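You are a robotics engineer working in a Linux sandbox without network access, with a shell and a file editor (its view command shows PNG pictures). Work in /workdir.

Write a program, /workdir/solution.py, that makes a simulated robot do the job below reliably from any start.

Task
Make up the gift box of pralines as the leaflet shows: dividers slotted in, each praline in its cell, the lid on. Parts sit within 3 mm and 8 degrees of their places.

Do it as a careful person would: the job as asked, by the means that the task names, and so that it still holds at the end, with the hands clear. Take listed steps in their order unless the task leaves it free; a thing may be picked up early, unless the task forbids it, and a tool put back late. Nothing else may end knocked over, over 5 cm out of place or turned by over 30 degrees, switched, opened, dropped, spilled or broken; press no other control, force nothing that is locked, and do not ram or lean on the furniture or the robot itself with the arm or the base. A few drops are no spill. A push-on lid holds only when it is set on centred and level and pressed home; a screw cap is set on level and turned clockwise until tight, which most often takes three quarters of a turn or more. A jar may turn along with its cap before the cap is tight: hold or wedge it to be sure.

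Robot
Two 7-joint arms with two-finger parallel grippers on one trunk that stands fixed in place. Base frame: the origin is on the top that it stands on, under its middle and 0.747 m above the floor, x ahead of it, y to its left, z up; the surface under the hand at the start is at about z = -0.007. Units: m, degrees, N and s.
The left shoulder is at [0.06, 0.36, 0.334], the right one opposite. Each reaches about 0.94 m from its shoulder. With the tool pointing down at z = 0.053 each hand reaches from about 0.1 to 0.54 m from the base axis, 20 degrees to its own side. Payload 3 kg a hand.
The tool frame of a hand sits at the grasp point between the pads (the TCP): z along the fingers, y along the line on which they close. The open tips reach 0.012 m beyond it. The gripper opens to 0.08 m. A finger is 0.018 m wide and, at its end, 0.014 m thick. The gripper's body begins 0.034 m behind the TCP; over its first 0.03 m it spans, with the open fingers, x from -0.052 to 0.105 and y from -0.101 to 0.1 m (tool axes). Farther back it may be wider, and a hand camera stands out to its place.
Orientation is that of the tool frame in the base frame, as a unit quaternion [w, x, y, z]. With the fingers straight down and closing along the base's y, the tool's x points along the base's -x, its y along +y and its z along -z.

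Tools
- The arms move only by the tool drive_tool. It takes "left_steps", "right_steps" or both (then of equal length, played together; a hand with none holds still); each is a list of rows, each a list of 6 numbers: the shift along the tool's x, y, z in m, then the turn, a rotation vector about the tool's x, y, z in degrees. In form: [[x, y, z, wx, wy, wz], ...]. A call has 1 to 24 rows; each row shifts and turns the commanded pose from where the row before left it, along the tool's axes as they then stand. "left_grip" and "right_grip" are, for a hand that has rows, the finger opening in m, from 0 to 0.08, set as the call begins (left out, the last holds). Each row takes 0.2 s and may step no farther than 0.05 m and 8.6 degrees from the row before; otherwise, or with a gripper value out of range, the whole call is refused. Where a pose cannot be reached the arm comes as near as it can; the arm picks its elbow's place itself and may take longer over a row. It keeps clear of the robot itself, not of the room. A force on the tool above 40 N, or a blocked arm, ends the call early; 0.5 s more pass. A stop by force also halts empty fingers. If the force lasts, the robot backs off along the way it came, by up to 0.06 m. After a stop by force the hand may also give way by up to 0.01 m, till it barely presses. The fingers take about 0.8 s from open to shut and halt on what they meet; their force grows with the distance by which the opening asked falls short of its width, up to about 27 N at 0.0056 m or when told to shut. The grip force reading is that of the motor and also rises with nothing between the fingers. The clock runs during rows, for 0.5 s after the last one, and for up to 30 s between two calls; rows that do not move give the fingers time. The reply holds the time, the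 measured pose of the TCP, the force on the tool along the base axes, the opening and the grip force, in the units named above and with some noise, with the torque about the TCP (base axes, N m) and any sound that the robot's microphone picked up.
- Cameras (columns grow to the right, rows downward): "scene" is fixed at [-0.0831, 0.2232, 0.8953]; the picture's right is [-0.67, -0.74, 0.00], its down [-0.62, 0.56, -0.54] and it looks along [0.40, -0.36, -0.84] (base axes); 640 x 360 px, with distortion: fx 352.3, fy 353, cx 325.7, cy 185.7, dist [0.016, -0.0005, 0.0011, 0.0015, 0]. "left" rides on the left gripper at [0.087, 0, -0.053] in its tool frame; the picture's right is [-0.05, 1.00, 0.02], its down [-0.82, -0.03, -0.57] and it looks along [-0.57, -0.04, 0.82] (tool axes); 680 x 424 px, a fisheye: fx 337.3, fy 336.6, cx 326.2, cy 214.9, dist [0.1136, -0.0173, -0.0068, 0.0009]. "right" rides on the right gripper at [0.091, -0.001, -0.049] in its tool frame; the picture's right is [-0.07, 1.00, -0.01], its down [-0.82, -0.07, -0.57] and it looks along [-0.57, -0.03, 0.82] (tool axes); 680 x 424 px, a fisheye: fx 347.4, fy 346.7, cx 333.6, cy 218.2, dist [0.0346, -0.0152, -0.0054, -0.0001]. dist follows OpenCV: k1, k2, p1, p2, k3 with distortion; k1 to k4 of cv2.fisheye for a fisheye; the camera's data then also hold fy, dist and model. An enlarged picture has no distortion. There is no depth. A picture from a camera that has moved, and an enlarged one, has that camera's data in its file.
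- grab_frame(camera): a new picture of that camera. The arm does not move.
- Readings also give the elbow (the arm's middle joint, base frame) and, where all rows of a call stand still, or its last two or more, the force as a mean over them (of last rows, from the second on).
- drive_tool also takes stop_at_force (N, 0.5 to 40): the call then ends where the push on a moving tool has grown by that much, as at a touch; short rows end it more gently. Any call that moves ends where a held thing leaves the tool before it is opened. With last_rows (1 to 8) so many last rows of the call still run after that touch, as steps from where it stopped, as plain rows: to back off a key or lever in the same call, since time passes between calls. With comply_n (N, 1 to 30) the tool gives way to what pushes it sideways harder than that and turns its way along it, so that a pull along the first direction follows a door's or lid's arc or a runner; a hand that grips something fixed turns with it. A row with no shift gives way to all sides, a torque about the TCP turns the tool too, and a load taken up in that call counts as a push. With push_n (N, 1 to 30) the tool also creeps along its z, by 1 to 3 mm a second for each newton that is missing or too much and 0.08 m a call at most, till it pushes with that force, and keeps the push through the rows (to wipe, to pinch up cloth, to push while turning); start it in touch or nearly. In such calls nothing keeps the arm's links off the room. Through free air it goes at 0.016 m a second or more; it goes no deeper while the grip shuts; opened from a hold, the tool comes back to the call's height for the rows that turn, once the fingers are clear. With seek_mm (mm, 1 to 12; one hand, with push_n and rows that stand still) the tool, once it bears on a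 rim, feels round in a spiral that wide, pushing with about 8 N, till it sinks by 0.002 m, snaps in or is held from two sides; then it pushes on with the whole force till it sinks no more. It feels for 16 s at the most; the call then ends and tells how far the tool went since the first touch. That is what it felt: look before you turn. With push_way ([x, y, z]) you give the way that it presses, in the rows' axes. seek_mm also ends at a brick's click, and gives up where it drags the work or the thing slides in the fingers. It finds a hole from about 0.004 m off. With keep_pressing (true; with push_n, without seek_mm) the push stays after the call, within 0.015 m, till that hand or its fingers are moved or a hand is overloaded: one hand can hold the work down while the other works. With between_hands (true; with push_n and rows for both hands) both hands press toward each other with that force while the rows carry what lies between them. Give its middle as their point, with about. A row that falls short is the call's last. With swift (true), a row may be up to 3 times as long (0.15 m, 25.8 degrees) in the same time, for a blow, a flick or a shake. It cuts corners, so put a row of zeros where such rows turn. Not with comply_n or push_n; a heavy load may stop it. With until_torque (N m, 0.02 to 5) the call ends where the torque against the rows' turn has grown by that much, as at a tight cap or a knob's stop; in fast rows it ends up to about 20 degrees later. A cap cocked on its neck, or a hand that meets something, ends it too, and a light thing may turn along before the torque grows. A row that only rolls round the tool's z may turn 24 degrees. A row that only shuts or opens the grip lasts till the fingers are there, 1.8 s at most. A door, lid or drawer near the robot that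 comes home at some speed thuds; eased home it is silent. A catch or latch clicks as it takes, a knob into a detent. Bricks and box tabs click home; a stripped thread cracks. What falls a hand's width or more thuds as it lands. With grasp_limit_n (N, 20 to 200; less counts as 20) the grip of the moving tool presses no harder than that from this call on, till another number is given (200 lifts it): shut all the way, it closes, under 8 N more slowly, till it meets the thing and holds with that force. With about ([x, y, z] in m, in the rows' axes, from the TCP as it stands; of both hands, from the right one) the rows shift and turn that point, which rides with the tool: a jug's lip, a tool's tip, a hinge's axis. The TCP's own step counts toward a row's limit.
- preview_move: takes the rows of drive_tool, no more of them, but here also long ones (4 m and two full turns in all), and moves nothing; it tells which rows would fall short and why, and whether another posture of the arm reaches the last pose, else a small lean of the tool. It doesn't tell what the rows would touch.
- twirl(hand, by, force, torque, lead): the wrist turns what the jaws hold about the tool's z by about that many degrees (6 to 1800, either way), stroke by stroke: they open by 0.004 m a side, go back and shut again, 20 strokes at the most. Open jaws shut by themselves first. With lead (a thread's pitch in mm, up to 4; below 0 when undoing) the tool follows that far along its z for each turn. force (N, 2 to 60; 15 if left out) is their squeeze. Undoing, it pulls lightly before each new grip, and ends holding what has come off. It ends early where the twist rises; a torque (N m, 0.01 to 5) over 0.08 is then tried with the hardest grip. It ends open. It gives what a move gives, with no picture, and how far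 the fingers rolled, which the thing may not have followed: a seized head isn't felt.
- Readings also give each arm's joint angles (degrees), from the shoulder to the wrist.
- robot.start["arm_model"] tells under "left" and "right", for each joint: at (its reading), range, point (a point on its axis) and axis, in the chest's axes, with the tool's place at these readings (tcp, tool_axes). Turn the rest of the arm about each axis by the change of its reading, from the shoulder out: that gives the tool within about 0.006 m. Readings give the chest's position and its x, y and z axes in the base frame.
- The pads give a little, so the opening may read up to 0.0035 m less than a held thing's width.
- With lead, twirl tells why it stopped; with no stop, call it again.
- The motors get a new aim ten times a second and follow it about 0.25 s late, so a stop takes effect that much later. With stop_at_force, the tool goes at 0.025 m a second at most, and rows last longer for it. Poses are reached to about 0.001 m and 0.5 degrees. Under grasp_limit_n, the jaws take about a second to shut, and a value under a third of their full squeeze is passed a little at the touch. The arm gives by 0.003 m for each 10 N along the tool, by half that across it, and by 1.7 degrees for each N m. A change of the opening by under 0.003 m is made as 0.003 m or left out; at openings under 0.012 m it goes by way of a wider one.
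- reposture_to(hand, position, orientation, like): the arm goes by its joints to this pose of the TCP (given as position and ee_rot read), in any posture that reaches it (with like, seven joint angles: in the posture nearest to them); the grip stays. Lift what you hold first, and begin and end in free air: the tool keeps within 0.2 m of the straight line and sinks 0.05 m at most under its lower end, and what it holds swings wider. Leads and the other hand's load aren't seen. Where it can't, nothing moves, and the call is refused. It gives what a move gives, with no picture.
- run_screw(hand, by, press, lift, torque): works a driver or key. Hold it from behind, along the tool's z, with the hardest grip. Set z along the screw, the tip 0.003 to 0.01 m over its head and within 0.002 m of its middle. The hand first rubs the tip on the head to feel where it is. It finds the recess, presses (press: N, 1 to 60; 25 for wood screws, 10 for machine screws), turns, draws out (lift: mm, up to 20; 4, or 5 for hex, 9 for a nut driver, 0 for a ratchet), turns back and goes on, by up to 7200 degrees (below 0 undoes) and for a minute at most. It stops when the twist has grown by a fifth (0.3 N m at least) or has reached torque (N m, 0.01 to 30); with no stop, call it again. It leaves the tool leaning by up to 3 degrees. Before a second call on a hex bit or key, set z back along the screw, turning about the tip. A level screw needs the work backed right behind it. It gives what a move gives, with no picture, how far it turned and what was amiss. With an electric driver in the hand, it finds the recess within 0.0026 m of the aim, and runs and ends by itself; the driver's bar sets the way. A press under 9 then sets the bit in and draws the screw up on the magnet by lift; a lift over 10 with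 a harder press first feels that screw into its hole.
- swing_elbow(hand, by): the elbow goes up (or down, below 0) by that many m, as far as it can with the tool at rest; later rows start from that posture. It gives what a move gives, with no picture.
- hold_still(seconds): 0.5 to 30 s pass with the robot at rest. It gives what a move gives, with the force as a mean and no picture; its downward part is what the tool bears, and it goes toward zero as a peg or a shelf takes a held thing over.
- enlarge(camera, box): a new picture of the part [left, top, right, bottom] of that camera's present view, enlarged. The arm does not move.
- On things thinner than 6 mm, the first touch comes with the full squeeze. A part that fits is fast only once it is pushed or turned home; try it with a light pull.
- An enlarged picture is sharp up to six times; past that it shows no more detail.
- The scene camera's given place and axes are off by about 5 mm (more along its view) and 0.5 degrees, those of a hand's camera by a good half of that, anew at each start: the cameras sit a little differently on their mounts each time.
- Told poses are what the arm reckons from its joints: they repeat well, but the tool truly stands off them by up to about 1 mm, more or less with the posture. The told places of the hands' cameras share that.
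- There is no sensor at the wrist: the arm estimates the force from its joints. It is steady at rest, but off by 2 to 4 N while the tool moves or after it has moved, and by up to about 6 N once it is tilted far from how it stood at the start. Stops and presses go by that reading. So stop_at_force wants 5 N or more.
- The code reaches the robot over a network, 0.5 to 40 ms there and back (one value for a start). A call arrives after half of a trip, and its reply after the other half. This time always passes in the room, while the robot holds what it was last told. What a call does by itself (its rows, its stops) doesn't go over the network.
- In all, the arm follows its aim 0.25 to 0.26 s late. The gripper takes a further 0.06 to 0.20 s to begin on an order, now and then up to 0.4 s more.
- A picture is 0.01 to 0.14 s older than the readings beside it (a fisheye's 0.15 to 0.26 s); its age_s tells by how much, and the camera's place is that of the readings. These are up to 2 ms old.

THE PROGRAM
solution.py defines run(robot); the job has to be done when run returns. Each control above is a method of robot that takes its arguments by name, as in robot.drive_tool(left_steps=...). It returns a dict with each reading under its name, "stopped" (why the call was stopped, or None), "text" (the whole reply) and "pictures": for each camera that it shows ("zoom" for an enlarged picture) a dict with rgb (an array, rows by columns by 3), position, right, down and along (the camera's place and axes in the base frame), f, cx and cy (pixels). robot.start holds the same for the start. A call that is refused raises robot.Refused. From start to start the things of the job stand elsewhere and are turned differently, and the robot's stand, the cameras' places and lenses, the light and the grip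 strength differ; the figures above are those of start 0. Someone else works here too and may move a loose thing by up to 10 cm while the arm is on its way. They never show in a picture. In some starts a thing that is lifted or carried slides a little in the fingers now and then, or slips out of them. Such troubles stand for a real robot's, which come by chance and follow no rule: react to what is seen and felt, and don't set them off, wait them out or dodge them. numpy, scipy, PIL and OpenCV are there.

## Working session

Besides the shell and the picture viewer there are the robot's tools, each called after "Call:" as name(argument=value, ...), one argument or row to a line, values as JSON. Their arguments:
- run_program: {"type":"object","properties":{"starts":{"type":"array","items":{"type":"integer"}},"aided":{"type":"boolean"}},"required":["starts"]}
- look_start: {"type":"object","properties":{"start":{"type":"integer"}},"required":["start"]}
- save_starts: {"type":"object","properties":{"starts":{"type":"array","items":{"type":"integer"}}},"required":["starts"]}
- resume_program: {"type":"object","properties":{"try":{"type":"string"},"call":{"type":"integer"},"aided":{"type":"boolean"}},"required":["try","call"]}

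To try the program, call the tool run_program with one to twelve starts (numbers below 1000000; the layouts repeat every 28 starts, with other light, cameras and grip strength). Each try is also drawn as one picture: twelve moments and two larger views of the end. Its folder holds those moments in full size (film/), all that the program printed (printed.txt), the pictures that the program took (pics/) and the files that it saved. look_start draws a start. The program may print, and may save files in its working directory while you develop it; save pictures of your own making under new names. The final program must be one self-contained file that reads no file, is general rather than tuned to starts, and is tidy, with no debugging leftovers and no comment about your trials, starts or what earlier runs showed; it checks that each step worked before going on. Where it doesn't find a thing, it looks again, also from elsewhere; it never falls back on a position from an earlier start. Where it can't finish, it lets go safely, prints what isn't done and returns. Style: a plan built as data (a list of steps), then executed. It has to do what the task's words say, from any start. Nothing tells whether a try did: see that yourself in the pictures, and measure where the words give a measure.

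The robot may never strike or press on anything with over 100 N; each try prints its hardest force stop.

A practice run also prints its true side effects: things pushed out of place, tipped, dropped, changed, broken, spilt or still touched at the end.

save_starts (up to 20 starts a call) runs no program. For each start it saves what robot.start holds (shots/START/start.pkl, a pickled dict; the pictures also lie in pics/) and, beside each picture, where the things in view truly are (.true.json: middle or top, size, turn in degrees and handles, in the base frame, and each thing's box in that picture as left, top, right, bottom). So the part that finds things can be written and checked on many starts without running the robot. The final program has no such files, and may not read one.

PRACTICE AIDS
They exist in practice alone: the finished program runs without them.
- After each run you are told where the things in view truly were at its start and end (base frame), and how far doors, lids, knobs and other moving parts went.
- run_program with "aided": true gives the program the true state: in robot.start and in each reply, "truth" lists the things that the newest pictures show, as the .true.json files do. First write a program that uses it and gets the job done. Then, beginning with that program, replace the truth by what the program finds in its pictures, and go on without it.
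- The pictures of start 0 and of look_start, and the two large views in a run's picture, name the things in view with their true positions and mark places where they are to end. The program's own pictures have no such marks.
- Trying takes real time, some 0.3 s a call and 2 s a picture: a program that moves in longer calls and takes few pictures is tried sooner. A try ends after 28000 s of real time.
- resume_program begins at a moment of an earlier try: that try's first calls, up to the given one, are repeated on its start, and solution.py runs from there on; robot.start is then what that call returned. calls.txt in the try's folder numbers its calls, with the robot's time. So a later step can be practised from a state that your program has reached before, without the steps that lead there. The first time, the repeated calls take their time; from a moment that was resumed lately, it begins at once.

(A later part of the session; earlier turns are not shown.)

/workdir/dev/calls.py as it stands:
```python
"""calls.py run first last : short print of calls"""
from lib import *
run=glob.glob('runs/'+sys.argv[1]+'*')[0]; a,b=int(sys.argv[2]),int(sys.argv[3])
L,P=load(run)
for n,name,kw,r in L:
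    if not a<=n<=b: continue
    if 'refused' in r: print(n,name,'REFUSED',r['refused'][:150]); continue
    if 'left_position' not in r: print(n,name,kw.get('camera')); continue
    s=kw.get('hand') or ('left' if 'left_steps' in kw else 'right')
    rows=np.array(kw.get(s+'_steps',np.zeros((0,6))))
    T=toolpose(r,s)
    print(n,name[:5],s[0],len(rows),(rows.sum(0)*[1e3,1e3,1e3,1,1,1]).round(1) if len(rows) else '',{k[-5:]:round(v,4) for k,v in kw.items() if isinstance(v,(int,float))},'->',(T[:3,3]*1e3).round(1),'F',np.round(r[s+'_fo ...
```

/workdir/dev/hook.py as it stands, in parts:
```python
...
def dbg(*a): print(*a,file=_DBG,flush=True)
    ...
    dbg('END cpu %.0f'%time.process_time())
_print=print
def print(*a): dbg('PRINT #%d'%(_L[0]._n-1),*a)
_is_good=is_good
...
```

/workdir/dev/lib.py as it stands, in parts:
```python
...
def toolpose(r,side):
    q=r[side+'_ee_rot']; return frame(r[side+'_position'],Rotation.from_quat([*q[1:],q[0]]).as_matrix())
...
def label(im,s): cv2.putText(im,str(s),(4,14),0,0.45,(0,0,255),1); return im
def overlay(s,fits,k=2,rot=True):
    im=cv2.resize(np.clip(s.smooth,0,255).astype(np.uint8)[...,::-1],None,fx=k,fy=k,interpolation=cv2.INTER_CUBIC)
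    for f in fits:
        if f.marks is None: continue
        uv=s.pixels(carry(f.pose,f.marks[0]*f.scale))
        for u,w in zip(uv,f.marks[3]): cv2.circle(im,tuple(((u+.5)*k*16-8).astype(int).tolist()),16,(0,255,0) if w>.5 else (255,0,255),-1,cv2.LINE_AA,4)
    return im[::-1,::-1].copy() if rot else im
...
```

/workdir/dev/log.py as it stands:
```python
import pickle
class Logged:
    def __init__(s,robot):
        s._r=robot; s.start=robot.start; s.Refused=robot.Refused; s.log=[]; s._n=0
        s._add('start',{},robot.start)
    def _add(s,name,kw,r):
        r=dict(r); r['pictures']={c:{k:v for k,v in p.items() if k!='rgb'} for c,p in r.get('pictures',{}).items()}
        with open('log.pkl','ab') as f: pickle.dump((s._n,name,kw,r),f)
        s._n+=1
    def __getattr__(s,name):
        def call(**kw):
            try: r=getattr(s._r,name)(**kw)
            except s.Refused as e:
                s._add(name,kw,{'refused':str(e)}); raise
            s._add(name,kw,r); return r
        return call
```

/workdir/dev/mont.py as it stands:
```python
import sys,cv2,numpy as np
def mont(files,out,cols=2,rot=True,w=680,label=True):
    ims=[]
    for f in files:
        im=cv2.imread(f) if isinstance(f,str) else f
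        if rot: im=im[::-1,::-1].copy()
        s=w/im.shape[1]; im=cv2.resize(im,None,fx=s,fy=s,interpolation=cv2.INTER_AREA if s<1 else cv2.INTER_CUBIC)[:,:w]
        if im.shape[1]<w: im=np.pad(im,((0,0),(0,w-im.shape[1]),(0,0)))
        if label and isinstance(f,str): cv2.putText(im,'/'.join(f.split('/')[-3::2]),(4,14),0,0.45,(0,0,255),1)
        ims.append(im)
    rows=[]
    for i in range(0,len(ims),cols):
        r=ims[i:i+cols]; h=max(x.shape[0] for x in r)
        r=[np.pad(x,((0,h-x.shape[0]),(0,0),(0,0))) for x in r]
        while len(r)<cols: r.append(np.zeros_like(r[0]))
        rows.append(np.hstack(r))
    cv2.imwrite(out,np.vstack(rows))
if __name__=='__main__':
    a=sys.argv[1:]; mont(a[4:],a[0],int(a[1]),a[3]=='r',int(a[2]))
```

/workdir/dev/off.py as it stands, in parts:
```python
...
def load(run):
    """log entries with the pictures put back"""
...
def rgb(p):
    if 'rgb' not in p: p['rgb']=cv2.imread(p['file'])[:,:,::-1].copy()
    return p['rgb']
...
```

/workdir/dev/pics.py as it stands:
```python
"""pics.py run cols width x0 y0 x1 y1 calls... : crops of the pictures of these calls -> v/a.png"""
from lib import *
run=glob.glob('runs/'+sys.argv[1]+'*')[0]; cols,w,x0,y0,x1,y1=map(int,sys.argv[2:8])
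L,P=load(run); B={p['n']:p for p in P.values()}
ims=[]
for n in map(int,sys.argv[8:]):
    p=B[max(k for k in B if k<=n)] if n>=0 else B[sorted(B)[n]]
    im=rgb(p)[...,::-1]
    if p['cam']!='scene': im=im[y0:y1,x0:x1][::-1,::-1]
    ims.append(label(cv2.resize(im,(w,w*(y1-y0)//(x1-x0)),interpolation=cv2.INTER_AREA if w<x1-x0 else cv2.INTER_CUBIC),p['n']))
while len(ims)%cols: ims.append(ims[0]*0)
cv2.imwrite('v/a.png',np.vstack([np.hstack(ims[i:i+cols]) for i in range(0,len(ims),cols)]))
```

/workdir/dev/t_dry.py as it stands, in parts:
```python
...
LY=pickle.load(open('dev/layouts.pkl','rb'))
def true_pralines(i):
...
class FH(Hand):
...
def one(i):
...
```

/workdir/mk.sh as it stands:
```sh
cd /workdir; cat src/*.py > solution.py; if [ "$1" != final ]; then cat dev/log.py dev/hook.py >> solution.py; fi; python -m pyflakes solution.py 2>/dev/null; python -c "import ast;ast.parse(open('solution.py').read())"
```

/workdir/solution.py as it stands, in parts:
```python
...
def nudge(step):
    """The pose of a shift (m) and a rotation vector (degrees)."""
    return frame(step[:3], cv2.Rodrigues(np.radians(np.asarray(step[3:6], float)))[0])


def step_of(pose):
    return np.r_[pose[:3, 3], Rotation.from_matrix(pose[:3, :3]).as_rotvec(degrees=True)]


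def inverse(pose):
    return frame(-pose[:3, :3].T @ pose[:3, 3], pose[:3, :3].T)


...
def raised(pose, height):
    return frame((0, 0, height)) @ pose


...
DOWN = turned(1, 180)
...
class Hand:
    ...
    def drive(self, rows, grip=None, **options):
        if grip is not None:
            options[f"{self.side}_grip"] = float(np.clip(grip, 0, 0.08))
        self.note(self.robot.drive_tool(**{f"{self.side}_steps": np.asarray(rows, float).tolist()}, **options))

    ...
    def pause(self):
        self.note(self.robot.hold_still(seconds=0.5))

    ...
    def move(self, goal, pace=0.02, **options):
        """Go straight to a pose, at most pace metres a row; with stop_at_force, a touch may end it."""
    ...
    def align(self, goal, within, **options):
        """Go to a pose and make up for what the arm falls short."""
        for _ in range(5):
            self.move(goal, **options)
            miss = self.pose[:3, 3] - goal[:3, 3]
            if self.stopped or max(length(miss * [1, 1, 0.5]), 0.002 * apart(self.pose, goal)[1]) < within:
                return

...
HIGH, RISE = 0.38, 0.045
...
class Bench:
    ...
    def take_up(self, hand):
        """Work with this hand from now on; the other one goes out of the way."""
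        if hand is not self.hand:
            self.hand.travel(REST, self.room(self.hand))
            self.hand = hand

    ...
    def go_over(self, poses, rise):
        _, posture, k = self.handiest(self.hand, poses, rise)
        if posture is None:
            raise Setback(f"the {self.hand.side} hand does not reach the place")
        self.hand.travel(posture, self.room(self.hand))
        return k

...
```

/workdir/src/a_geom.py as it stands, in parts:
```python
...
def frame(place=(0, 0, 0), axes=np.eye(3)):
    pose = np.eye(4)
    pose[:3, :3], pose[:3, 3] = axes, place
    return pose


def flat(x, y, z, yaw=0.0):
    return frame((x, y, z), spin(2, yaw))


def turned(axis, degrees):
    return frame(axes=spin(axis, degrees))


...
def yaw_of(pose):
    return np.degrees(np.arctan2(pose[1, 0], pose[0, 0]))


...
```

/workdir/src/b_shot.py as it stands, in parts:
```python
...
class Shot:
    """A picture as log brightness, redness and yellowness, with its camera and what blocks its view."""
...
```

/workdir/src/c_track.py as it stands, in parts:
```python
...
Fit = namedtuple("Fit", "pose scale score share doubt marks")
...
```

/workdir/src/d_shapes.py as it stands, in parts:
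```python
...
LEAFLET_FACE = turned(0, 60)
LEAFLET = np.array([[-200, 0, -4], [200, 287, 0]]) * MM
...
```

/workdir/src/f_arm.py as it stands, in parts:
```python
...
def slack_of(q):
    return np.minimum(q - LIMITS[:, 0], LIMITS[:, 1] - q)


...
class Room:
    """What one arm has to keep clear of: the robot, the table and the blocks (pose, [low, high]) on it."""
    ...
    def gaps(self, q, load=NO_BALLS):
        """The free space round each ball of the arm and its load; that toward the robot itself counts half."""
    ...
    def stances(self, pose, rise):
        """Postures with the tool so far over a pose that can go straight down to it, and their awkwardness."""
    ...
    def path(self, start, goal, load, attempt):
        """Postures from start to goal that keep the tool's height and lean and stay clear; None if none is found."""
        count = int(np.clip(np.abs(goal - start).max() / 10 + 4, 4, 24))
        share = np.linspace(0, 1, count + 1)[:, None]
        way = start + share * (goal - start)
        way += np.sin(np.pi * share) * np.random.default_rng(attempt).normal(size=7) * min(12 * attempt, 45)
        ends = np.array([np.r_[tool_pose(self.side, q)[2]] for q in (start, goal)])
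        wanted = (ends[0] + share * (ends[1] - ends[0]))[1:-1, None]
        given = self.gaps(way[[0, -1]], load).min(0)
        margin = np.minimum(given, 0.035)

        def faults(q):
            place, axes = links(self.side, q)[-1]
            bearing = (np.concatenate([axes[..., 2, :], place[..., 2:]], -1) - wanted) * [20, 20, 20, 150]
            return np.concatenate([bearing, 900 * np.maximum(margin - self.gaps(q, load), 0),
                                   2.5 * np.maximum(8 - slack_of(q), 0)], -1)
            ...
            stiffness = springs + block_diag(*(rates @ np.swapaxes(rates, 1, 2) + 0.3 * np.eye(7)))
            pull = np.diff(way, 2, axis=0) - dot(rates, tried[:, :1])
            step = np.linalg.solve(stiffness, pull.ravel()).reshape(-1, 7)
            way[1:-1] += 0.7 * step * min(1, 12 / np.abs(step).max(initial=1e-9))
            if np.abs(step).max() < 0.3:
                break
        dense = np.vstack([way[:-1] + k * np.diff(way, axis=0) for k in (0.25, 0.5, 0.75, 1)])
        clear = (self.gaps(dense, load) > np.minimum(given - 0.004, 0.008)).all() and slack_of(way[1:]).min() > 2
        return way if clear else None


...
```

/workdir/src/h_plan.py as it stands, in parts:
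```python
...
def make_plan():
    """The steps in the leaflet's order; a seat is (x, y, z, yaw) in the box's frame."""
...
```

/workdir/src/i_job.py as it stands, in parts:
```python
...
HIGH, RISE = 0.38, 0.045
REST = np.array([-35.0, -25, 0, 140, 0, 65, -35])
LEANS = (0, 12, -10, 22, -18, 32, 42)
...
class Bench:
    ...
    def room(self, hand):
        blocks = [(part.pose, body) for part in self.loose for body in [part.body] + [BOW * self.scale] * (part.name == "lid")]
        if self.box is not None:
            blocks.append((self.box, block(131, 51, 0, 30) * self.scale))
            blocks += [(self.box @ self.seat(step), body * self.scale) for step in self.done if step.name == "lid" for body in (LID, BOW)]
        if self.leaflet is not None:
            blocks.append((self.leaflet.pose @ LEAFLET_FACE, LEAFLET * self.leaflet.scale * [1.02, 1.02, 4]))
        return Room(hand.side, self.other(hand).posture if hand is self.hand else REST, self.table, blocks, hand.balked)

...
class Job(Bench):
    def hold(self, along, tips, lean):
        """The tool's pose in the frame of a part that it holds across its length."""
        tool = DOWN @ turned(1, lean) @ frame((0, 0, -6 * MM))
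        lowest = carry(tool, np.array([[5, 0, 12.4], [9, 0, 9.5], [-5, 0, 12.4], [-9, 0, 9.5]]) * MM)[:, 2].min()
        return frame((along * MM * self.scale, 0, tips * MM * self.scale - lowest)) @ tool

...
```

```bash
cd /workdir; cat > /tmp/x.py <<'EOF'
import sys; sys.path.insert(0,'dev')
from t_dry import *
for i in (12,18):
    d=LY[i]; j=Job.__new__(Job); j.scale=d['scale']; step=make_plan()[17]
    seat=d['box']@j.seat(step); print(i,'seat',seat[:3,3],yaw_of(seat).round(),'leaflet',d['leaflet'][:3,3],yaw_of(d['leaflet']).round())
    for s in ('left','right'):
        R=Room(s,REST,d['z'],[(d['leaflet']@LEAFLET_FACE,LEAFLET*1.08)])
        print(s,'cell',[round(float(min(R.stances(seat@turned(2,t)@j.hold(0,13.8,l),RISE)[1].min(initial=99) for t in (45,135,225,315)))) for l in LEANS])
        for n,c in true_pralines(i):
            if n=='milk': print('   ',np.round(c,3),[round(float(min(R.stances(flat(c[0],c[1],d['z']+.004,t)@j.hold(0,13.8,l),RISE)[1].min(initial=99) for t in range(0,360,20)))) for l in LEANS])
for i in (4,12,17,25): print(i,[ (k,LY[i][k][:2,3].round(2),round(yaw_of(LY[i][k]))) for k in ('box','rack','lid','leaflet')])
EOF
python /tmp/x.py | head -c 2500
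```

```text
12 seat [0.3386 0.0188 0.0026] 21.0 leaflet [ 0.521  -0.0931  0.0001] -88.0
left cell [0, 0, 0, 0, 0, 0, 0]
    [ 0.368 -0.249  0.015] [0, 0, 0, 0, 0, 0, 0]
right cell [0, 0, 0, 0, 0, 0, 0]
    [ 0.368 -0.249  0.015] [2, 0, 0, 0, 0, 0, 0]
18 seat [ 0.2415 -0.1235 -0.0043] -2.0 leaflet [ 0.5471 -0.2318 -0.0078] -86.0
left cell [0, 0, 0, 0, 0, 0, 0]
    [ 0.465 -0.364  0.009] [99, 2, 99, 0, 0, 0, 0]
right cell [2, 0, 1, 0, 0, 0, 0]
    [ 0.465 -0.364  0.009] [0, 0, 0, 0, 0, 0, 0]
4 [('box', array([0.28, 0.12]), -122), ('rack', array([0.25, 0.43]), -87), ('lid', array([0.5 , 0.37]), 34), ('leaflet', array([ 0.49, -0.1 ]), -90)]
12 [('box', array([0.28, 0.02]), 21), ('rack', array([0.29, 0.25]), -94), ('lid', array([0.56, 0.32]), 132), ('leaflet', array([ 0.52, -0.09]), -88)]
17 [('box', array([ 0.35, -0.08]), -2), ('rack', array([0.24, 0.23]), -100), ('lid', array([0.48, 0.3 ]), 105), ('leaflet', array([ 0.53, -0.14]), -83)]
25 [('box', array([ 0.28, -0.04]), 53), ('rack', array([0.27, 0.27]), -93), ('lid', array([0.57, 0.26]), -2), ('leaflet', array([ 0.5 , -0.04]), -89)]
```

```bash
cd /workdir; cat > /tmp/x.py <<'EOF'
import sys; sys.path.insert(0,'dev')
import t_dry
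from t_dry import *
import lib
src=open('src/f_arm.py').read().replace("        return way if clear else None","        g=self.gaps(dense, load)-np.minimum(given - 0.004, 0.008); k=np.unravel_index(g.argmin(),g.shape); LAST.append((attempt,_,round(g.min()*1e3),int(k[1]+10),'%d/%d'%(k[0]%count,count),round(slack_of(way[1:]).min())))\n        return way if clear else None")
LAST=[]; ns=dict(vars(lib)); ns['LAST']=LAST; exec(src,ns); lib.Room.path=ns['Room'].path
old=FH.travel
def tr(s,goal,room):
    LAST.clear()
    try: old(s,goal,room)
    except Setback: print(s.side,s.held and s.held.name,s.posture.round(),goal.round(),LAST[:4]); raise
FH.travel=tr
for i in (4,6,12,17,20,25): one(i)
EOF
python /tmp/x.py | sed 's/  */ /g'| head -c 2500
```

```text
left long divider [ 83. 58. -90. 168. 85. 71. 9.] [ 83. 6. -33. 164. -30. 17. -44.] [(0, 39, -10, 45, '8/15', 8), (1, 39, -27, 45, '8/15', 8), (2, 31, -24, 45, '6/15', 10), (3, 39, -9, 45, '4/15', 10)]
left None [-35. -25. 0. 140. 0. 65. -35.] [ 27. 60. 50. 92. -54. 44. -4.] [(0, 18, -44, 34, '8/12', 38), (1, 17, -21, 43, '7/12', 38), (2, 26, -34, 34, '9/12', 39), (3, 39, -61, 25, '10/12', 36)]
left lid [ -54. 31. 56. 135. -46. 36. -100.] [ -28. 39. 79. 149. -64. 43. -145.] [(0, 11, -15, 45, '2/8', 25), (1, 14, -28, 45, '1/8', 25), (2, 18, -26, 46, '4/8', 25), (3, 28, -47, 25, '6/8', 16)]
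left lid [ 8. 11. 0. 151. -0. 18. 24.] [ 29. 24. 27. 130. -22. 29. -19.] [(0, 5, -7, 57, '5/8', 25), (1, 11, -32, 57, '4/8', 27), (2, 18, -32, 57, '4/8', 27), (3, 26, -52, 22, '6/8', 17)]
left None [-35. -25. 0. 140. 0. 65. -35.] [ 50. 66. 23. 63. -23. 38. -7.] [(0, 29, -8, 32, '10/13', 33), (1, 16, -5, 32, '9/13', 33), (2, 25, -8, 32, '10/13', 33), (3, 39, -47, 22, '4/13', 33)]
left None [-31. 66. 74. 134. -62. 59. -84.] [-62. 52. 68. 130. -60. 44. -46.] [(0, 12, -33, 32, '5/7', 35), (1, 17, -30, 28, '2/7', 34), (2, 39, -45, 33, '0/7', 41), (3, 39, -42, 25, '4/7', 16)]
```

```bash
cd /workdir; python - <<'EOF'
s=open('src/f_arm.py').read()
s=s.replace("normal(size=7) * min(12 * attempt, 45)","normal(size=7) * 8 * attempt")
s=s.replace("wanted = (ends[0] + share * (ends[1] - ends[0]))[1:-1, None]","""arch = np.sqrt(np.abs(np.sin(np.pi * share))) * [0, 0, 0, max(0.08 * attempt - ends[:, 3].mean(), 0)]
        wanted = (ends[0] + share * (ends[1] - ends[0]) + arch)[1:-1, None]""")
s=s.replace("np.abs(goal - start).max() / 10 + 4, 4, 24))","np.abs(goal - start).max() / 10 + 4 + 2 * attempt, 4, 30))")
open('src/f_arm.py','w').write(s)
s=open('src/i_job.py').read()
s=s.replace("[1.02, 1.02, 4]","[1.02, 1.02, 35]")
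open('src/i_job.py','w').write(s)
EOF
python dev/t_dry.py 2>&1 | grep '!' | head -c 1500
```

```text
12 rrrrrr12rlll-18llrl-10ll22l!no hand l | retry 3 calls 115 gap 20 cpu 13
18 rrrr12r22r22ll12ll-10ll22l-10rl-10lr-10!no hand l | retry 3 calls 154 gap 9 cpu 26
```

```bash
cd /workdir; sh mk.sh
```

```text
(no output)
```

Call:
run_program(
  starts=[27,1,2],
  aided=true,
)

```text
start 27: the program crashed; ended at 0 s after 2 calls; force stops 0; side effects: none; picture: runs/016_start27/film.png
truly, at the start (base frame, m): long praline box middle [0.298, 0.109, 0.003], turned 172.0 degrees; long gold divider middle [0.452, 0.363, 0.009], turned -90.0 degrees; short gold divider middle [0.379, 0.441, 0.009], turned -90.0 degrees; short gold divider middle [0.379, 0.402, 0.009], turned -90.0 degrees; short gold divider middle [0.379, 0.363, 0.009], turned -90.0 degrees; short gold divider middle [0.379, 0.324, 0.009], turned -90.0 degrees; short gold divider middle [0.379, 0.285, 0.009], turned -90.0 degrees; dark praline middle [0.242, -0.269, 0.012], turned -172.0 degrees; white praline middle [0.361, -0.167, 0.012], turned -74.0 degrees; cherry praline middle [0.238, -0.183, 0.012], turned 15.0 degrees; pistachio praline middle [0.355, -0.347, 0.012], turned 176.0 degrees; milk praline middle [0.242, -0.223, 0.012], turned -3.0 degrees; orange praline middle [0.323, -0.24, 0.012], turned -156.0 degrees; dark praline middle [0.305, -0.17, 0.012], turned -146.0 degrees; white praline middle [0.338, -0.297, 0.012], turned 90.0 degrees; cherry praline middle [0.229, -0.342, 0.012], turned 23.0 degrees
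truly, at the end (base frame, m): long praline box middle [0.298, 0.109, 0.003], turned 172.0 degrees; long gold divider middle [0.452, 0.363, 0.009], turned -90.0 degrees; short gold divider middle [0.379, 0.441, 0.009], turned -90.0 degrees; short gold divider middle [0.379, 0.402, 0.009], turned -90.0 degrees; short gold divider middle [0.379, 0.363, 0.009], turned -90.0 degrees; short gold divider middle [0.379, 0.324, 0.009], turned -90.0 degrees; short gold divider middle [0.379, 0.285, 0.009], turned -90.0 degrees; dark praline middle [0.242, -0.269, 0.012], turned -172.0 degrees; white praline middle [0.361, -0.167, 0.012], turned -74.0 degrees; cherry praline middle [0.238, -0.183, 0.012], turned 15.0 degrees; pistachio praline middle [0.355, -0.347, 0.012], turned 176.0 degrees; milk praline middle [0.242, -0.223, 0.012], turned -3.0 degrees; orange praline middle [0.323, -0.24, 0.012], turned -156.0 degrees; dark praline middle [0.305, -0.17, 0.012], turned -146.0 degrees; white praline middle [0.338, -0.297, 0.012], turned 90.0 degrees; cherry praline middle [0.229, -0.342, 0.012], turned 23.0 degrees
END: TypeError("print() got an unexpected keyword argument 'file'")
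Traceback (most recent call last):
  File "solution.py", line 1194, in run
    try: _run(robot)
         ~~~~^^^^^^^
  File "solution.py", line 1142, in run
    job.survey()
    ~~~~~~~~~~^^
  File "solution.py", line 1182, in new
    dbg('#%d %s %s'%(_L[0]._n,name,' '.join(x.name for x in a if isinstance(x,(Step,Part)))),'cpu %.0f'%time.process_time())
    ~~~^^^^^^^^^^^^^^^^^^^^^^^^^^^^^^^^^^^^^^^^^^^^^^^^^^^^^^^^^^^^^^^^^^^^^^^^^^^^^^^^^^^^^^^^^^^^^^^^^^^^^^^^^^^^^^^^^^^^^
  File "solution.py", line 1166, in dbg
    def dbg(*a): print(*a,file=_DBG,flush=True)
                 ~~~~~^^^^^^^^^^^^^^^^^^^^^^^^^
TypeError: print() got an unexpected keyword argument 'file'

During handling of the above exception, another exception occurred:

Traceback (most recent call last):
  File "solution.py", line 1196, in run
    _print('END:',repr(e)[:80]); dbg(traceback.format_exc())
                                 ~~~^^^^^^^^^^^^^^^^^^^^^^^^
  File "solution.py", line 1166, in dbg
    def dbg(*a): print(*a,file=_DBG,flush=True)
                 ~~~~~^^^^^^^^^^^^^^^^^^^^^^^^^
TypeError: print() got an unexpected keyword argument 'file'

start 1: the program crashed; ended at 0 s after 2 calls; force stops 0; side effects: none; picture: runs/016_start1/film.png
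truly, at the start (base frame, m): long praline box middle [0.322, 0.211, 0.007], turned -14.0 degrees; long gold divider middle [0.369, 0.438, 0.013], turned -117.0 degrees; short gold divider middle [0.341, 0.537, 0.013], turned -117.0 degrees; short gold divider middle [0.323, 0.504, 0.013], turned -117.0 degrees; short gold divider middle [0.306, 0.47, 0.013], turned -117.0 degrees; short gold divider middle [0.289, 0.437, 0.013], turned -117.0 degrees; short gold divider middle [0.272, 0.403, 0.013], turned -117.0 degrees; dark praline middle [0.156, -0.102, 0.016], turned 83.0 degrees; white praline middle [0.134, -0.193, 0.016], turned 57.0 degrees; cherry praline middle [0.295, -0.208, 0.016], turned -122.0 degrees; pistachio praline middle [0.161, -0.164, 0.016], turned -88.0 degrees; milk praline middle [0.208, -0.147, 0.016], turned -120.0 degrees; orange praline middle [0.296, -0.073, 0.016], turned 118.0 degrees; dark praline middle [0.199, -0.191, 0.016], turned -96.0 degrees; white praline middle [0.241, -0.098, 0.016], turned 61.0 degrees; cherry praline middle [0.236, -0.039, 0.016], turned 101.0 degrees
truly, at the end (base frame, m): long praline box middle [0.322, 0.211, 0.007], turned -14.0 degrees; long gold divider middle [0.369, 0.438, 0.013], turned -117.0 degrees; short gold divider middle [0.341, 0.537, 0.013], turned -117.0 degrees; short gold divider middle [0.323, 0.504, 0.013], turned -117.0 degrees; short gold divider middle [0.306, 0.47, 0.013], turned -117.0 degrees; short gold divider middle [0.289, 0.437, 0.013], turned -117.0 degrees; short gold divider middle [0.272, 0.403, 0.013], turned -117.0 degrees; dark praline middle [0.156, -0.102, 0.016], turned 83.0 degrees; white praline middle [0.134, -0.193, 0.016], turned 57.0 degrees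; cherry praline middle [0.295, -0.208, 0.016], turned -122.0 degrees; pistachio praline middle [0.161, -0.164, 0.016], turned -88.0 degrees; milk praline middle [0.208, -0.147, 0.016], turned -120.0 degrees; orange praline middle [0.296, -0.073, 0.016], turned 118.0 degrees; dark praline middle [0.199, -0.191, 0.016], turned -96.0 degrees; white praline middle [0.241, -0.098, 0.016], turned 61.0 degrees; cherry praline middle [0.236, -0.039, 0.016], turned 101.0 degrees
END: TypeError("print() got an unexpected keyword argument 'file'")
Traceback (most recent call last):
  File "solution.py", line 1194, in run
    try: _run(robot)
         ~~~~^^^^^^^
  File "solution.py", line 1142, in run
    job.survey()
    ~~~~~~~~~~^^
  File "solution.py", line 1182, in new
    dbg('#%d %s %s'%(_L[0]._n,name,' '.join(x.name for x in a if isinstance(x,(Step,Part)))),'cpu %.0f'%time.process_time())
    ~~~^^^^^^^^^^^^^^^^^^^^^^^^^^^^^^^^^^^^^^^^^^^^^^^^^^^^^^^^^^^^^^^^^^^^^^^^^^^^^^^^^^^^^^^^^^^^^^^^^^^^^^^^^^^^^^^^^^^^^
  File "solution.py", line 1166, in dbg
    def dbg(*a): print(*a,file=_DBG,flush=True)
                 ~~~~~^^^^^^^^^^^^^^^^^^^^^^^^^
TypeError: print() got an unexpected keyword argument 'file'

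During handling of the above exception, another exception occurred:

Traceback (most recent call last):
  File "solution.py", line 1196, in run
    _print('END:',repr(e)[:80]); dbg(traceback.format_exc())
                                 ~~~^^^^^^^^^^^^^^^^^^^^^^^^
  File "solution.py", line 1166, in dbg
    def dbg(*a): print(*a,file=_DBG,flush=True)
                 ~~~~~^^^^^^^^^^^^^^^^^^^^^^^^^
TypeError: print() got an unexpected keyword argument 'file'

start 2: the program crashed; ended at 0 s after 2 calls; force stops 0; side effects: none; picture: runs/016_start2/film.png
truly, at the start (base frame, m): long praline box middle [0.284, 0.081, -0.001], turned -164.0 degrees; long gold divider middle [0.324, 0.408, 0.005], turned -135.0 degrees; short gold divider middle [0.328, 0.512, 0.005], turned -135.0 degrees; short gold divider middle [0.301, 0.485, 0.005], turned -135.0 degrees; short gold divider middle [0.274, 0.458, 0.005], turned -135.0 degrees; short gold divider middle [0.248, 0.432, 0.005], turned -135.0 degrees; short gold divider middle [0.221, 0.405, 0.005], turned -135.0 degrees; dark praline middle [0.163, -0.106, 0.007], turned 110.0 degrees; white praline middle [0.282, -0.228, 0.007], turned -154.0 degrees; cherry praline middle [0.144, -0.141, 0.007], turned -87.0 degrees; pistachio praline middle [0.286, -0.134, 0.007], turned -104.0 degrees; milk praline middle [0.228, -0.254, 0.007], turned -133.0 degrees; orange praline middle [0.228, -0.202, 0.007], turned 58.0 degrees; dark praline middle [0.224, -0.15, 0.007], turned -31.0 degrees; white praline middle [0.213, -0.081, 0.007], turned -150.0 degrees; cherry praline middle [0.169, -0.237, 0.007], turned -6.0 degrees
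truly, at the end (base frame, m): long praline box middle [0.284, 0.081, -0.001], turned -164.0 degrees; long gold divider middle [0.324, 0.408, 0.005], turned -135.0 degrees; short gold divider middle [0.328, 0.512, 0.005], turned -135.0 degrees; short gold divider middle [0.301, 0.485, 0.005], turned -135.0 degrees; short gold divider middle [0.274, 0.458, 0.005], turned -135.0 degrees; short gold divider middle [0.248, 0.432, 0.005], turned -135.0 degrees; short gold divider middle [0.221, 0.405, 0.005], turned -135.0 degrees; dark praline middle [0.163, -0.106, 0.007], turned 110.0 degrees; white praline middle [0.282, -0.228, 0.007], turned -154.0 degrees; cherry praline middle [0.144, -0.141, 0.007], turned -87.0 degrees; pistachio praline middle [0.286, -0.134, 0.007], turned -104.0 degrees; milk praline middle [0.228, -0.254, 0.007], turned -133.0 degrees; orange praline middle [0.228, -0.202, 0.007], turned 58.0 degrees; dark praline middle [0.224, -0.15, 0.007], turned -31.0 degrees; white praline middle [0.213, -0.081, 0.007], turned -150.0 degrees; cherry praline middle [0.169, -0.237, 0.007], turned -6.0 degrees
END: TypeError("print() got an unexpected keyword argument 'file'")
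Traceback (most recent call last):
  File "solution.py", line 1194, in run
    try: _run(robot)
         ~~~~^^^^^^^
  File "solution.py", line 1142, in run
    job.survey()
    ~~~~~~~~~~^^
  File "solution.py", line 1182, in new
    dbg('#%d %s %s'%(_L[0]._n,name,' '.join(x.name for x in a if isinstance(x,(Step,Part)))),'cpu %.0f'%time.process_time())
    ~~~^^^^^^^^^^^^^^^^^^^^^^^^^^^^^^^^^^^^^^^^^^^^^^^^^^^^^^^^^^^^^^^^^^^^^^^^^^^^^^^^^^^^^^^^^^^^^^^^^^^^^^^^^^^^^^^^^^^^^
  File "solution.py", line 1166, in dbg
    def dbg(*a): print(*a,file=_DBG,flush=True)
                 ~~~~~^^^^^^^^^^^^^^^^^^^^^^^^^
TypeError: print() got an unexpected keyword argument 'file'

During handling of the above exception, another exception occurred:

Traceback (most recent call last):
  File "solution.py", line 1196, in run
    _print('END:',repr(e)[:80]); dbg(traceback.format_exc())
                                 ~~~^^^^^^^^^^^^^^^^^^^^^^^^
  File "solution.py", line 1166, in dbg
    def dbg(*a): print(*a,file=_DBG,flush=True)
                 ~~~~~^^^^^^^^^^^^^^^^^^^^^^^^^
TypeError: print() got an unexpected keyword argument 'file'
```

```bash
cd /workdir; for r in runs/016_*; do echo $r; grep -E "PRINT|^END|^scale|Error" $r/dbg.txt | cut -c1-130 | head -8; done
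```

```text
runs/016_start1
runs/016_start2
runs/016_start27
```

```bash
cd /workdir; python - <<'EOF'
s=open('dev/hook.py').read()
s=s.replace("_print=print\n","").replace("def dbg(*a): print(*a,file=_DBG,flush=True)","_print=print\ndef dbg(*a): _print(*a,file=_DBG,flush=True)")
open('dev/hook.py','w').write(s)
EOF
cat > dev/replay.py <<'EOF'
"""replay.py run : runs solution.py (with hooks) against the logged replies of a run, in /tmp/replay"""
import os; os.environ['OMP_NUM_THREADS']=os.environ['OPENBLAS_NUM_THREADS']='1'
import sys,glob,runpy,shutil
sys.path.insert(0,'/workdir/dev')
from off import load,rgb
class Diverged(BaseException): pass
class Replay:
    class Refused(Exception): pass
    def __init__(s,run): s.L,_=load(run); s.start=s.L[0][3]; s.k=0
    def __getattr__(s,name):
        def call(**kw):
            s.k+=1
            if s.k>=len(s.L) or s.L[s.k][1]!=name: raise Diverged('call %d of %d: %s'%(s.k,len(s.L),name))
            r=s.L[s.k][3]
            if 'refused' in r: raise s.Refused(r['refused'])
            r=dict(r); r['pictures']={c:dict(p) for c,p in r['pictures'].items()}
            for p in r['pictures'].values(): rgb(p)
            return r
        return call
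if __name__=='__main__':
    R=Replay(glob.glob('/workdir/runs/'+sys.argv[1])[0]); d='/tmp/replay'+sys.argv[2] if len(sys.argv)>2 else '/tmp/replay'
    shutil.rmtree(d,True); os.mkdir(d); os.chdir(d)
    try: runpy.run_path('/workdir/solution.py')['run'](R); print('replayed to the end')
    except Diverged as e: print('diverged at',e)
EOF
sh mk.sh; python dev/replay.py 014_start27 2>&1 | tail -5; cat /tmp/replay/dbg.txt | head
```

```text
diverged at call 6 of 313: reposture_to
#3 survey  cpu 0
```

Call:
run_program(
  starts=[27],
  aided=true,
)

```text
start 27: the program ran to its end; ended at 281 s after 262 calls; force stops 0; side effects: pb short0 is still touched; picture: runs/017_start27/film.png
truly, at the start (base frame, m): long praline box middle [0.298, 0.109, 0.003], turned 172.0 degrees; long gold divider middle [0.452, 0.363, 0.009], turned -90.0 degrees; short gold divider middle [0.379, 0.441, 0.009], turned -90.0 degrees; short gold divider middle [0.379, 0.402, 0.009], turned -90.0 degrees; short gold divider middle [0.379, 0.363, 0.009], turned -90.0 degrees; short gold divider middle [0.379, 0.324, 0.009], turned -90.0 degrees; short gold divider middle [0.379, 0.285, 0.009], turned -90.0 degrees; dark praline middle [0.242, -0.269, 0.012], turned -172.0 degrees; white praline middle [0.361, -0.167, 0.012], turned -74.0 degrees; cherry praline middle [0.238, -0.183, 0.012], turned 15.0 degrees; pistachio praline middle [0.355, -0.347, 0.012], turned 176.0 degrees; milk praline middle [0.242, -0.223, 0.012], turned -3.0 degrees; orange praline middle [0.323, -0.24, 0.012], turned -156.0 degrees; dark praline middle [0.305, -0.17, 0.012], turned -146.0 degrees; white praline middle [0.338, -0.297, 0.012], turned 90.0 degrees; cherry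 praline middle [0.229, -0.342, 0.012], turned 23.0 degrees
truly, at the end (base frame, m): long praline box middle [0.299, 0.11, 0.003], turned 173.0 degrees; long gold divider middle [0.299, 0.11, 0.005], turned 173.0 degrees; short gold divider middle [0.34, 0.108, 0.016], turned 173.0 degrees; short gold divider middle [0.379, 0.402, 0.009], turned -90.0 degrees; short gold divider middle [0.38, 0.099, 0.005], turned 173.0 degrees; short gold divider middle [0.379, 0.324, 0.009], turned -90.0 degrees; short gold divider middle [0.379, 0.285, 0.009], turned -90.0 degrees; dark praline middle [0.242, -0.269, 0.012], turned -172.0 degrees; white praline middle [0.361, -0.167, 0.012], turned -74.0 degrees; cherry praline middle [0.238, -0.183, 0.012], turned 15.0 degrees; pistachio praline middle [0.355, -0.347, 0.012], turned 176.0 degrees; milk praline middle [0.242, -0.223, 0.012], turned -3.0 degrees; orange praline middle [0.323, -0.24, 0.012], turned -156.0 degrees; dark praline middle [0.305, -0.17, 0.012], turned -146.0 degrees; white praline middle [0.338, -0.297, 0.012], turned 90.0 degrees; cherry praline middle [0.229, -0.342, 0.012], turned 23.0 degrees
END: Setback('gave up')
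```

```bash
cd /workdir; for r in runs/017_*; do echo $r; grep -E "PRINT|^END|^scale|Error" $r/dbg.txt | cut -c1-130 | head -8; done
```

```text
runs/017_start27
scale 1.0199 table -0.0048 leaflet p [ 511.4 -113.6   -5. ] yaw -99.37 tilt [-0.09  0.18] s 0.9799 score 0.66 share 0.71 doubt [0.
PRINT #110 short divider: the short divider did not go down into its place
PRINT #168 short divider: the short divider did not go down into its place
PRINT #199 short divider: the short divider did not go down into its place
PRINT #227 short divider: the short divider did not go down into its place
PRINT #255 short divider: the short divider did not go down into its place
END cpu 22
```

```bash
cd /workdir; awk -F'[# ]+' '{n=$2+0} (n>=150&&n<=168)||(n>=185&&n<=199)' runs/017_start27/dbg.txt | sed 's/ s 1.[0-9]*//; s/doubt.*//; s/  */ /g' | head -c 2000; python dev/calls.py 017 161 168 | sed 's/  */ /g' | cut -c1-120; python dev/pics.py 017 2 450 190 120 490 420 162 194
```

```text
 #150 see_part p [397. 362.6 -6.1] yaw -90.34 tilt [ 0.5 -0.04] score 0.66 share 0.79 
 #152 see_part p [397.4 362.5 -6.3] yaw -90.36 tilt [ 0.38 -0.11] score 0.63 share 0.64 
 #156 see_held p [379.4 440.2 46.4] yaw -0.68 tilt [0.03 0.56] score 0.78 share 0.60 
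#157 place short divider cpu 18
 #160 see_held p [338.4 103.8 42. ] yaw -97.96 tilt [0.9 0.09] score 0.62 share 0.61 
 #160 see_box p [298.3 110. -6.4] yaw 172.21 tilt [-0.11 -0.34] score 0.86 share 0.83 
 #162 see_held p [338.6 104.3 17.2] yaw -97.93 tilt [ 0.64 -0.51] score 0.71 share 0.61 
 #162 see_box p [298.4 110.1 -6.6] yaw 172.27 tilt [-0.12 -0.38] score 0.87 share 0.68 
!! #168 place: the short divider did not go down into its place
PRINT #168 short divider: the short divider did not go down into its place
#186 place short divider cpu 19
 #191 see_held p [338. 104.3 43.7] yaw -97.18 tilt [ 0.41 -0.23] score 0.57 share 0.61 
 #191 see_box p [298.1 109.8 -6.2] yaw 172.24 tilt [-0.05 -0.31] score 0.87 share 0.82 
 #193 see_held p [338.6 104. 17.4] yaw -97.47 tilt [ 0.39 -0.56] score 0.63 share 0.59 
 #193 see_box p [298.3 109.6 -6.5] yaw 172.25 tilt [-0.05 -0.34] score 0.87 share 0.68 
!! #199 place: the short divider did not go down into its place
PRINT #199 short divider: the short divider did not go down into its place
161 drive l 4 [ 0.6 -0.1 25.3 -0.8 0.5 -0.1] {} -> [336.4 84.7 34.2] F [-0. 0. -0.] o 0.0027 
162 grab_frame left
163 drive l 2 [ 0.7 -0.4 3.5 -0.7 -0. -0.1] {} -> [336.8 86.5 30.1] F [ 0. -0. 1.] o 0.0027 
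164 drive l 2 [-1.1 -0.4 -0.6 0.1 0. -0.1] {} -> [335.7 84.7 31.2] F [0. 1. 1.] o 0.0027 
165 drive l 2 [0.8 0.4 0.5 0.1 0. 0.3] {} -> [336.8 85.4 30.3] F [1. 0. 1.] o 0.0027 
166 drive l 2 [-0. -0.6 -0.4 0.1 0. -0.1] {} -> [335.3 85.6 31.3] F [-0. -0. 0.] o 0.0027 
167 drive l 2 [-0. 0.9 0.6 -0. 0.1 -0.1] {} -> [336.4 85.6 30.1] F [ 0. 0. -0.] o 0.0027 
168 drive l 7 [-0.2 -0.7 17.3 0.1 -0. 0.4] {'force': 7} -> [336.1 86.1 26.3] F [-0. -0. 1.] o 0.0027 stopped in row 3 (l
```

View /workdir/v/a.png

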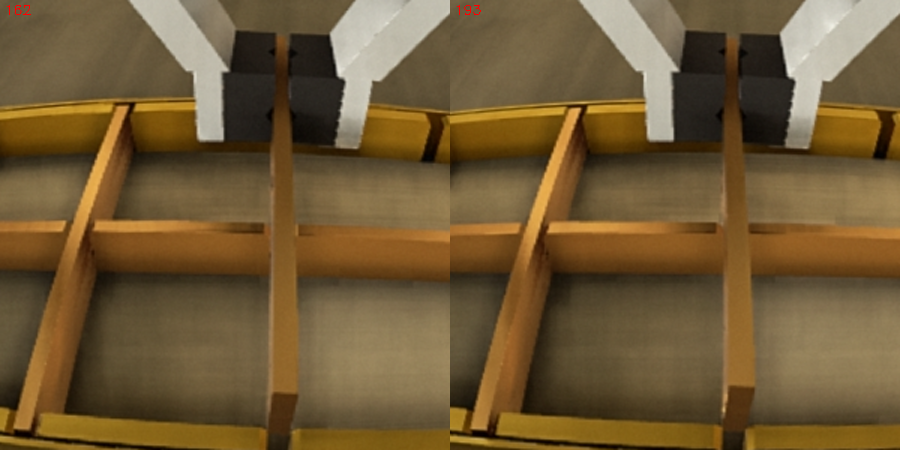

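```bash
cd /workdir
cat > dev/probe_fine.py <<'EOF'
def run(robot):
    robot=Logged(robot)
    job=Job(robot); rec=[]
    for hand in job.hands: hand.move(raised(hand.pose,max(HIGH-hand.pose[2,3],0)))
    job.take_up(job.hands[1])
    for h,p,yaw in ((0,(0.336,0.085),-98),(1,(0.26,0.1),82),(1,(0.25,-0.1),0)):
        job.take_up(job.hands[h]); h=job.hand
        job.go_over([flat(*p,0.12,yaw)@DOWN],0); h.move(raised(h.pose,-0.03)); h.pause()
        seq=[np.zeros(6)]*2
        for ax,u in ((0,.25e-3),(1,.25e-3),(2,.25e-3),(5,.1)): seq+=[np.eye(6)[ax]*u*s for s in [1]*8+[-1]*8]
        seq+=[np.eye(6)[2]*2e-3]*10+[np.zeros(6)]*4+[np.eye(6)[0]*s*1e-3 for s in (1,0,-1,0,1,0,-1,0,2,0,-2,0)]
        T0=h.pose; C=np.eye(4); out=[]
        for row in seq:
            h.drive([row]); C=C@nudge(row); out.append(np.r_[step_of(C),step_of(inverse(T0)@h.pose),h.posture])
        rec.append(np.array(out))
    pickle.dump(rec,open('rec.pkl','wb'))
EOF
cat src/*.py dev/log.py dev/probe_fine.py > solution.py
```

```text
(no output)
```

Call:
run_program(
  starts=[27],
  aided=true,
)

```text
start 27: the program ran to its end; ended at 239 s after 303 calls; force stops 0; side effects: none; picture: runs/018_start27/film.png
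truly, at the start (base frame, m): long praline box middle [0.298, 0.109, 0.003], turned 172.0 degrees; long gold divider middle [0.452, 0.363, 0.009], turned -90.0 degrees; short gold divider middle [0.379, 0.441, 0.009], turned -90.0 degrees; short gold divider middle [0.379, 0.402, 0.009], turned -90.0 degrees; short gold divider middle [0.379, 0.363, 0.009], turned -90.0 degrees; short gold divider middle [0.379, 0.324, 0.009], turned -90.0 degrees; short gold divider middle [0.379, 0.285, 0.009], turned -90.0 degrees; dark praline middle [0.242, -0.269, 0.012], turned -172.0 degrees; white praline middle [0.361, -0.167, 0.012], turned -74.0 degrees; cherry praline middle [0.238, -0.183, 0.012], turned 15.0 degrees; pistachio praline middle [0.355, -0.347, 0.012], turned 176.0 degrees; milk praline middle [0.242, -0.223, 0.012], turned -3.0 degrees; orange praline middle [0.323, -0.24, 0.012], turned -156.0 degrees; dark praline middle [0.305, -0.17, 0.012], turned -146.0 degrees; white praline middle [0.338, -0.297, 0.012], turned 90.0 degrees; cherry praline middle [0.229, -0.342, 0.012], turned 23.0 degrees
truly, at the end (base frame, m): long praline box middle [0.298, 0.109, 0.003], turned 172.0 degrees; long gold divider middle [0.452, 0.363, 0.009], turned -90.0 degrees; short gold divider middle [0.379, 0.441, 0.009], turned -90.0 degrees; short gold divider middle [0.379, 0.402, 0.009], turned -90.0 degrees; short gold divider middle [0.379, 0.363, 0.009], turned -90.0 degrees; short gold divider middle [0.379, 0.324, 0.009], turned -90.0 degrees; short gold divider middle [0.379, 0.285, 0.009], turned -90.0 degrees; dark praline middle [0.242, -0.269, 0.012], turned -172.0 degrees; white praline middle [0.361, -0.167, 0.012], turned -74.0 degrees; cherry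 praline middle [0.238, -0.183, 0.012], turned 15.0 degrees; pistachio praline middle [0.355, -0.347, 0.012], turned 176.0 degrees; milk praline middle [0.242, -0.223, 0.012], turned -3.0 degrees; orange praline middle [0.323, -0.24, 0.012], turned -156.0 degrees; dark praline middle [0.305, -0.17, 0.012], turned -146.0 degrees; white praline middle [0.338, -0.297, 0.012], turned 90.0 degrees; cherry praline middle [0.229, -0.342, 0.012], turned 23.0 degrees
```

```bash
cd /workdir; cat > /tmp/x.py <<'EOF'
import sys; sys.path.insert(0,'dev')
from lib import *
rec=pickle.load(open('runs/018_start27/rec.pkl','rb'))
im=np.full((540,960,3),255,np.uint8)
for k,r in enumerate(rec):
    for ax,col in ((0,(0,0,255)),(1,(0,160,0)),(2,(255,0,0))):
        c,m=r[:,ax]*1e3,r[:,6+ax]*1e3
        if ax==2: m=np.where(np.arange(len(c))>65,m-c,m); c=np.where(np.arange(len(c))>65,0,c)
        for v,t in ((c,1),(m,2)): cv2.polylines(im,[np.c_[10+np.arange(len(v))*10,90+180*k-v*35].astype(np.int32)],False,col,t,cv2.LINE_AA)
cv2.imwrite('v/a.png',im)
EOF
python /tmp/x.py
```

```text
(no output)
```

View /workdir/v/a.png

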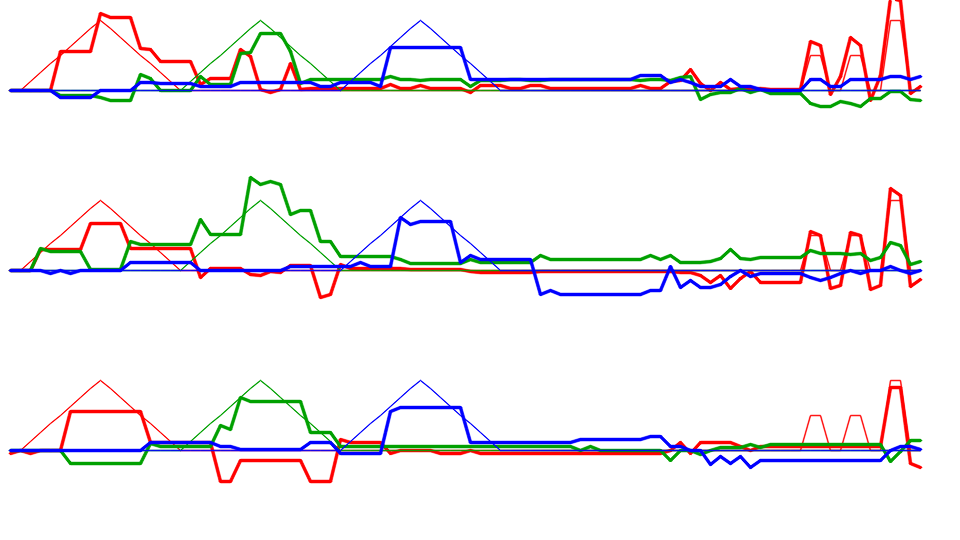

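```bash
cd /workdir
cat > dev/ov.py <<'EOF'
"""ov.py run cols width x0 y0 x1 y1 calls... : crops with the logged fits drawn -> v/a.png"""
from lib import *
def fits_of(run):
    F=[]
    with open(run+'/fits.pkl','rb') as f:
        while True:
            try: F.append(pickle.load(f))
            except EOFError: return F
def shot_of(B,e): p=B[max(k for k in B if k<=e[0])]; rgb(p); return Shot(p,e[7],inverse(e[7])@e[6],e[8])
def opened(name):
    run=glob.glob('runs/'+name+('*' if len(name)<4 else ''))[0]; L,P=load(run); return L,{p['n']:p for p in P.values()},fits_of(run)
def sheet(ims,cols):
    while len(ims)%cols: ims.append(ims[0]*0)
    cv2.imwrite('v/a.png',np.vstack([np.hstack(ims[i:i+cols]) for i in range(0,len(ims),cols)]))
def cut(s,fits,w,x0,y0,x1,y1,text=''):
    k=w/(x1-x0); im=overlay(s,fits,k,False)[int(y0*k):int(y0*k)+int((y1-y0)*k),int(x0*k):int(x0*k)+w]
    return label(im[::-1,::-1].copy(),text)
if __name__=='__main__':
    L,B,F=opened(sys.argv[1]); cols,w,x0,y0,x1,y1=map(int,sys.argv[2:8])
    sheet([cut(shot_of(B,[e for e in F if e[0]==n][0]),[Fit(*e[5]) for e in F if e[0]==n],w,x0,y0,x1,y1,n) for n in map(int,sys.argv[8:])],cols)
EOF
cat > /tmp/x.py <<'EOF'
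import sys; sys.path.insert(0,'dev')
from lib import *
res={0:[],1:[]}
for run in ('014_start27','017_start27','015_start1'):
  L,P=load('runs/'+run); aim={}
  for n,name,kw,r in L:
    if 'left_position' not in r: continue
    if name=='reposture_to':
        s=kw['hand']; q=kw['orientation']; aim[s]=[frame(kw['position'],Rotation.from_quat([*q[1:],q[0]]).as_matrix()),toolpose(r,s)]
    for s in list(aim):
        if s+'_steps' in kw:
            if r['stopped'] or any('out of reach' in k for k in r): del aim[s]; continue
            for k in (0,1):
                for row in kw[s+'_steps']: aim[s][k]=aim[s][k]@nudge(np.array(row))
                if np.abs(np.sum(kw[s+'_steps'],0)[:3]).max()>.003: res[k].append(step_of(inverse(aim[s][k])@toolpose(r,s))*[1e3,1e3,1e3,1,1,1])
for k in res: a=np.array(res[k]); print(k,len(a),a.mean(0).round(2),a.std(0).round(2),np.abs(a).max(0).round(1))
EOF
python /tmp/x.py; python dev/ov.py 017 3 320 295 350 375 424 156 160 162
```

```text
0 139 [-0.03 -0.06  0.04  0.01 -0.    0.04] [0.35 0.3  0.37 0.14 0.15 0.13] [0.9 0.9 1.6 0.4 0.3 0.3]
1 139 [-0.04 -0.09 -0.06 -0.02 -0.04  0.04] [0.48 0.48 0.53 0.21 0.2  0.18] [1.5 1.3 2.1 0.5 0.5 0.5]
```

View /workdir/v/a.png

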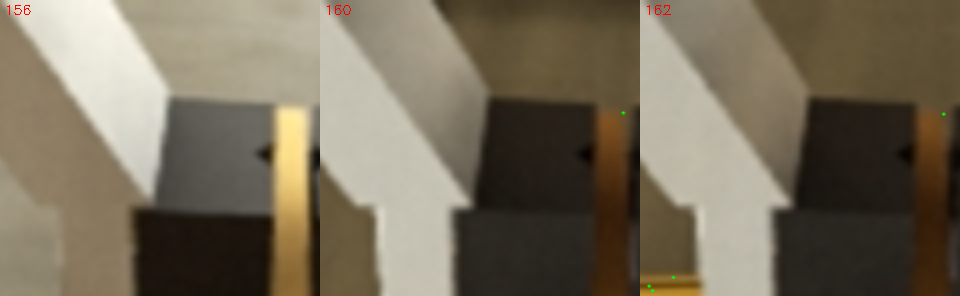

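```bash
cd /workdir; python dev/ov.py 017 3 300 270 110 340 180 156 160 162
```

```text
(no output)
```

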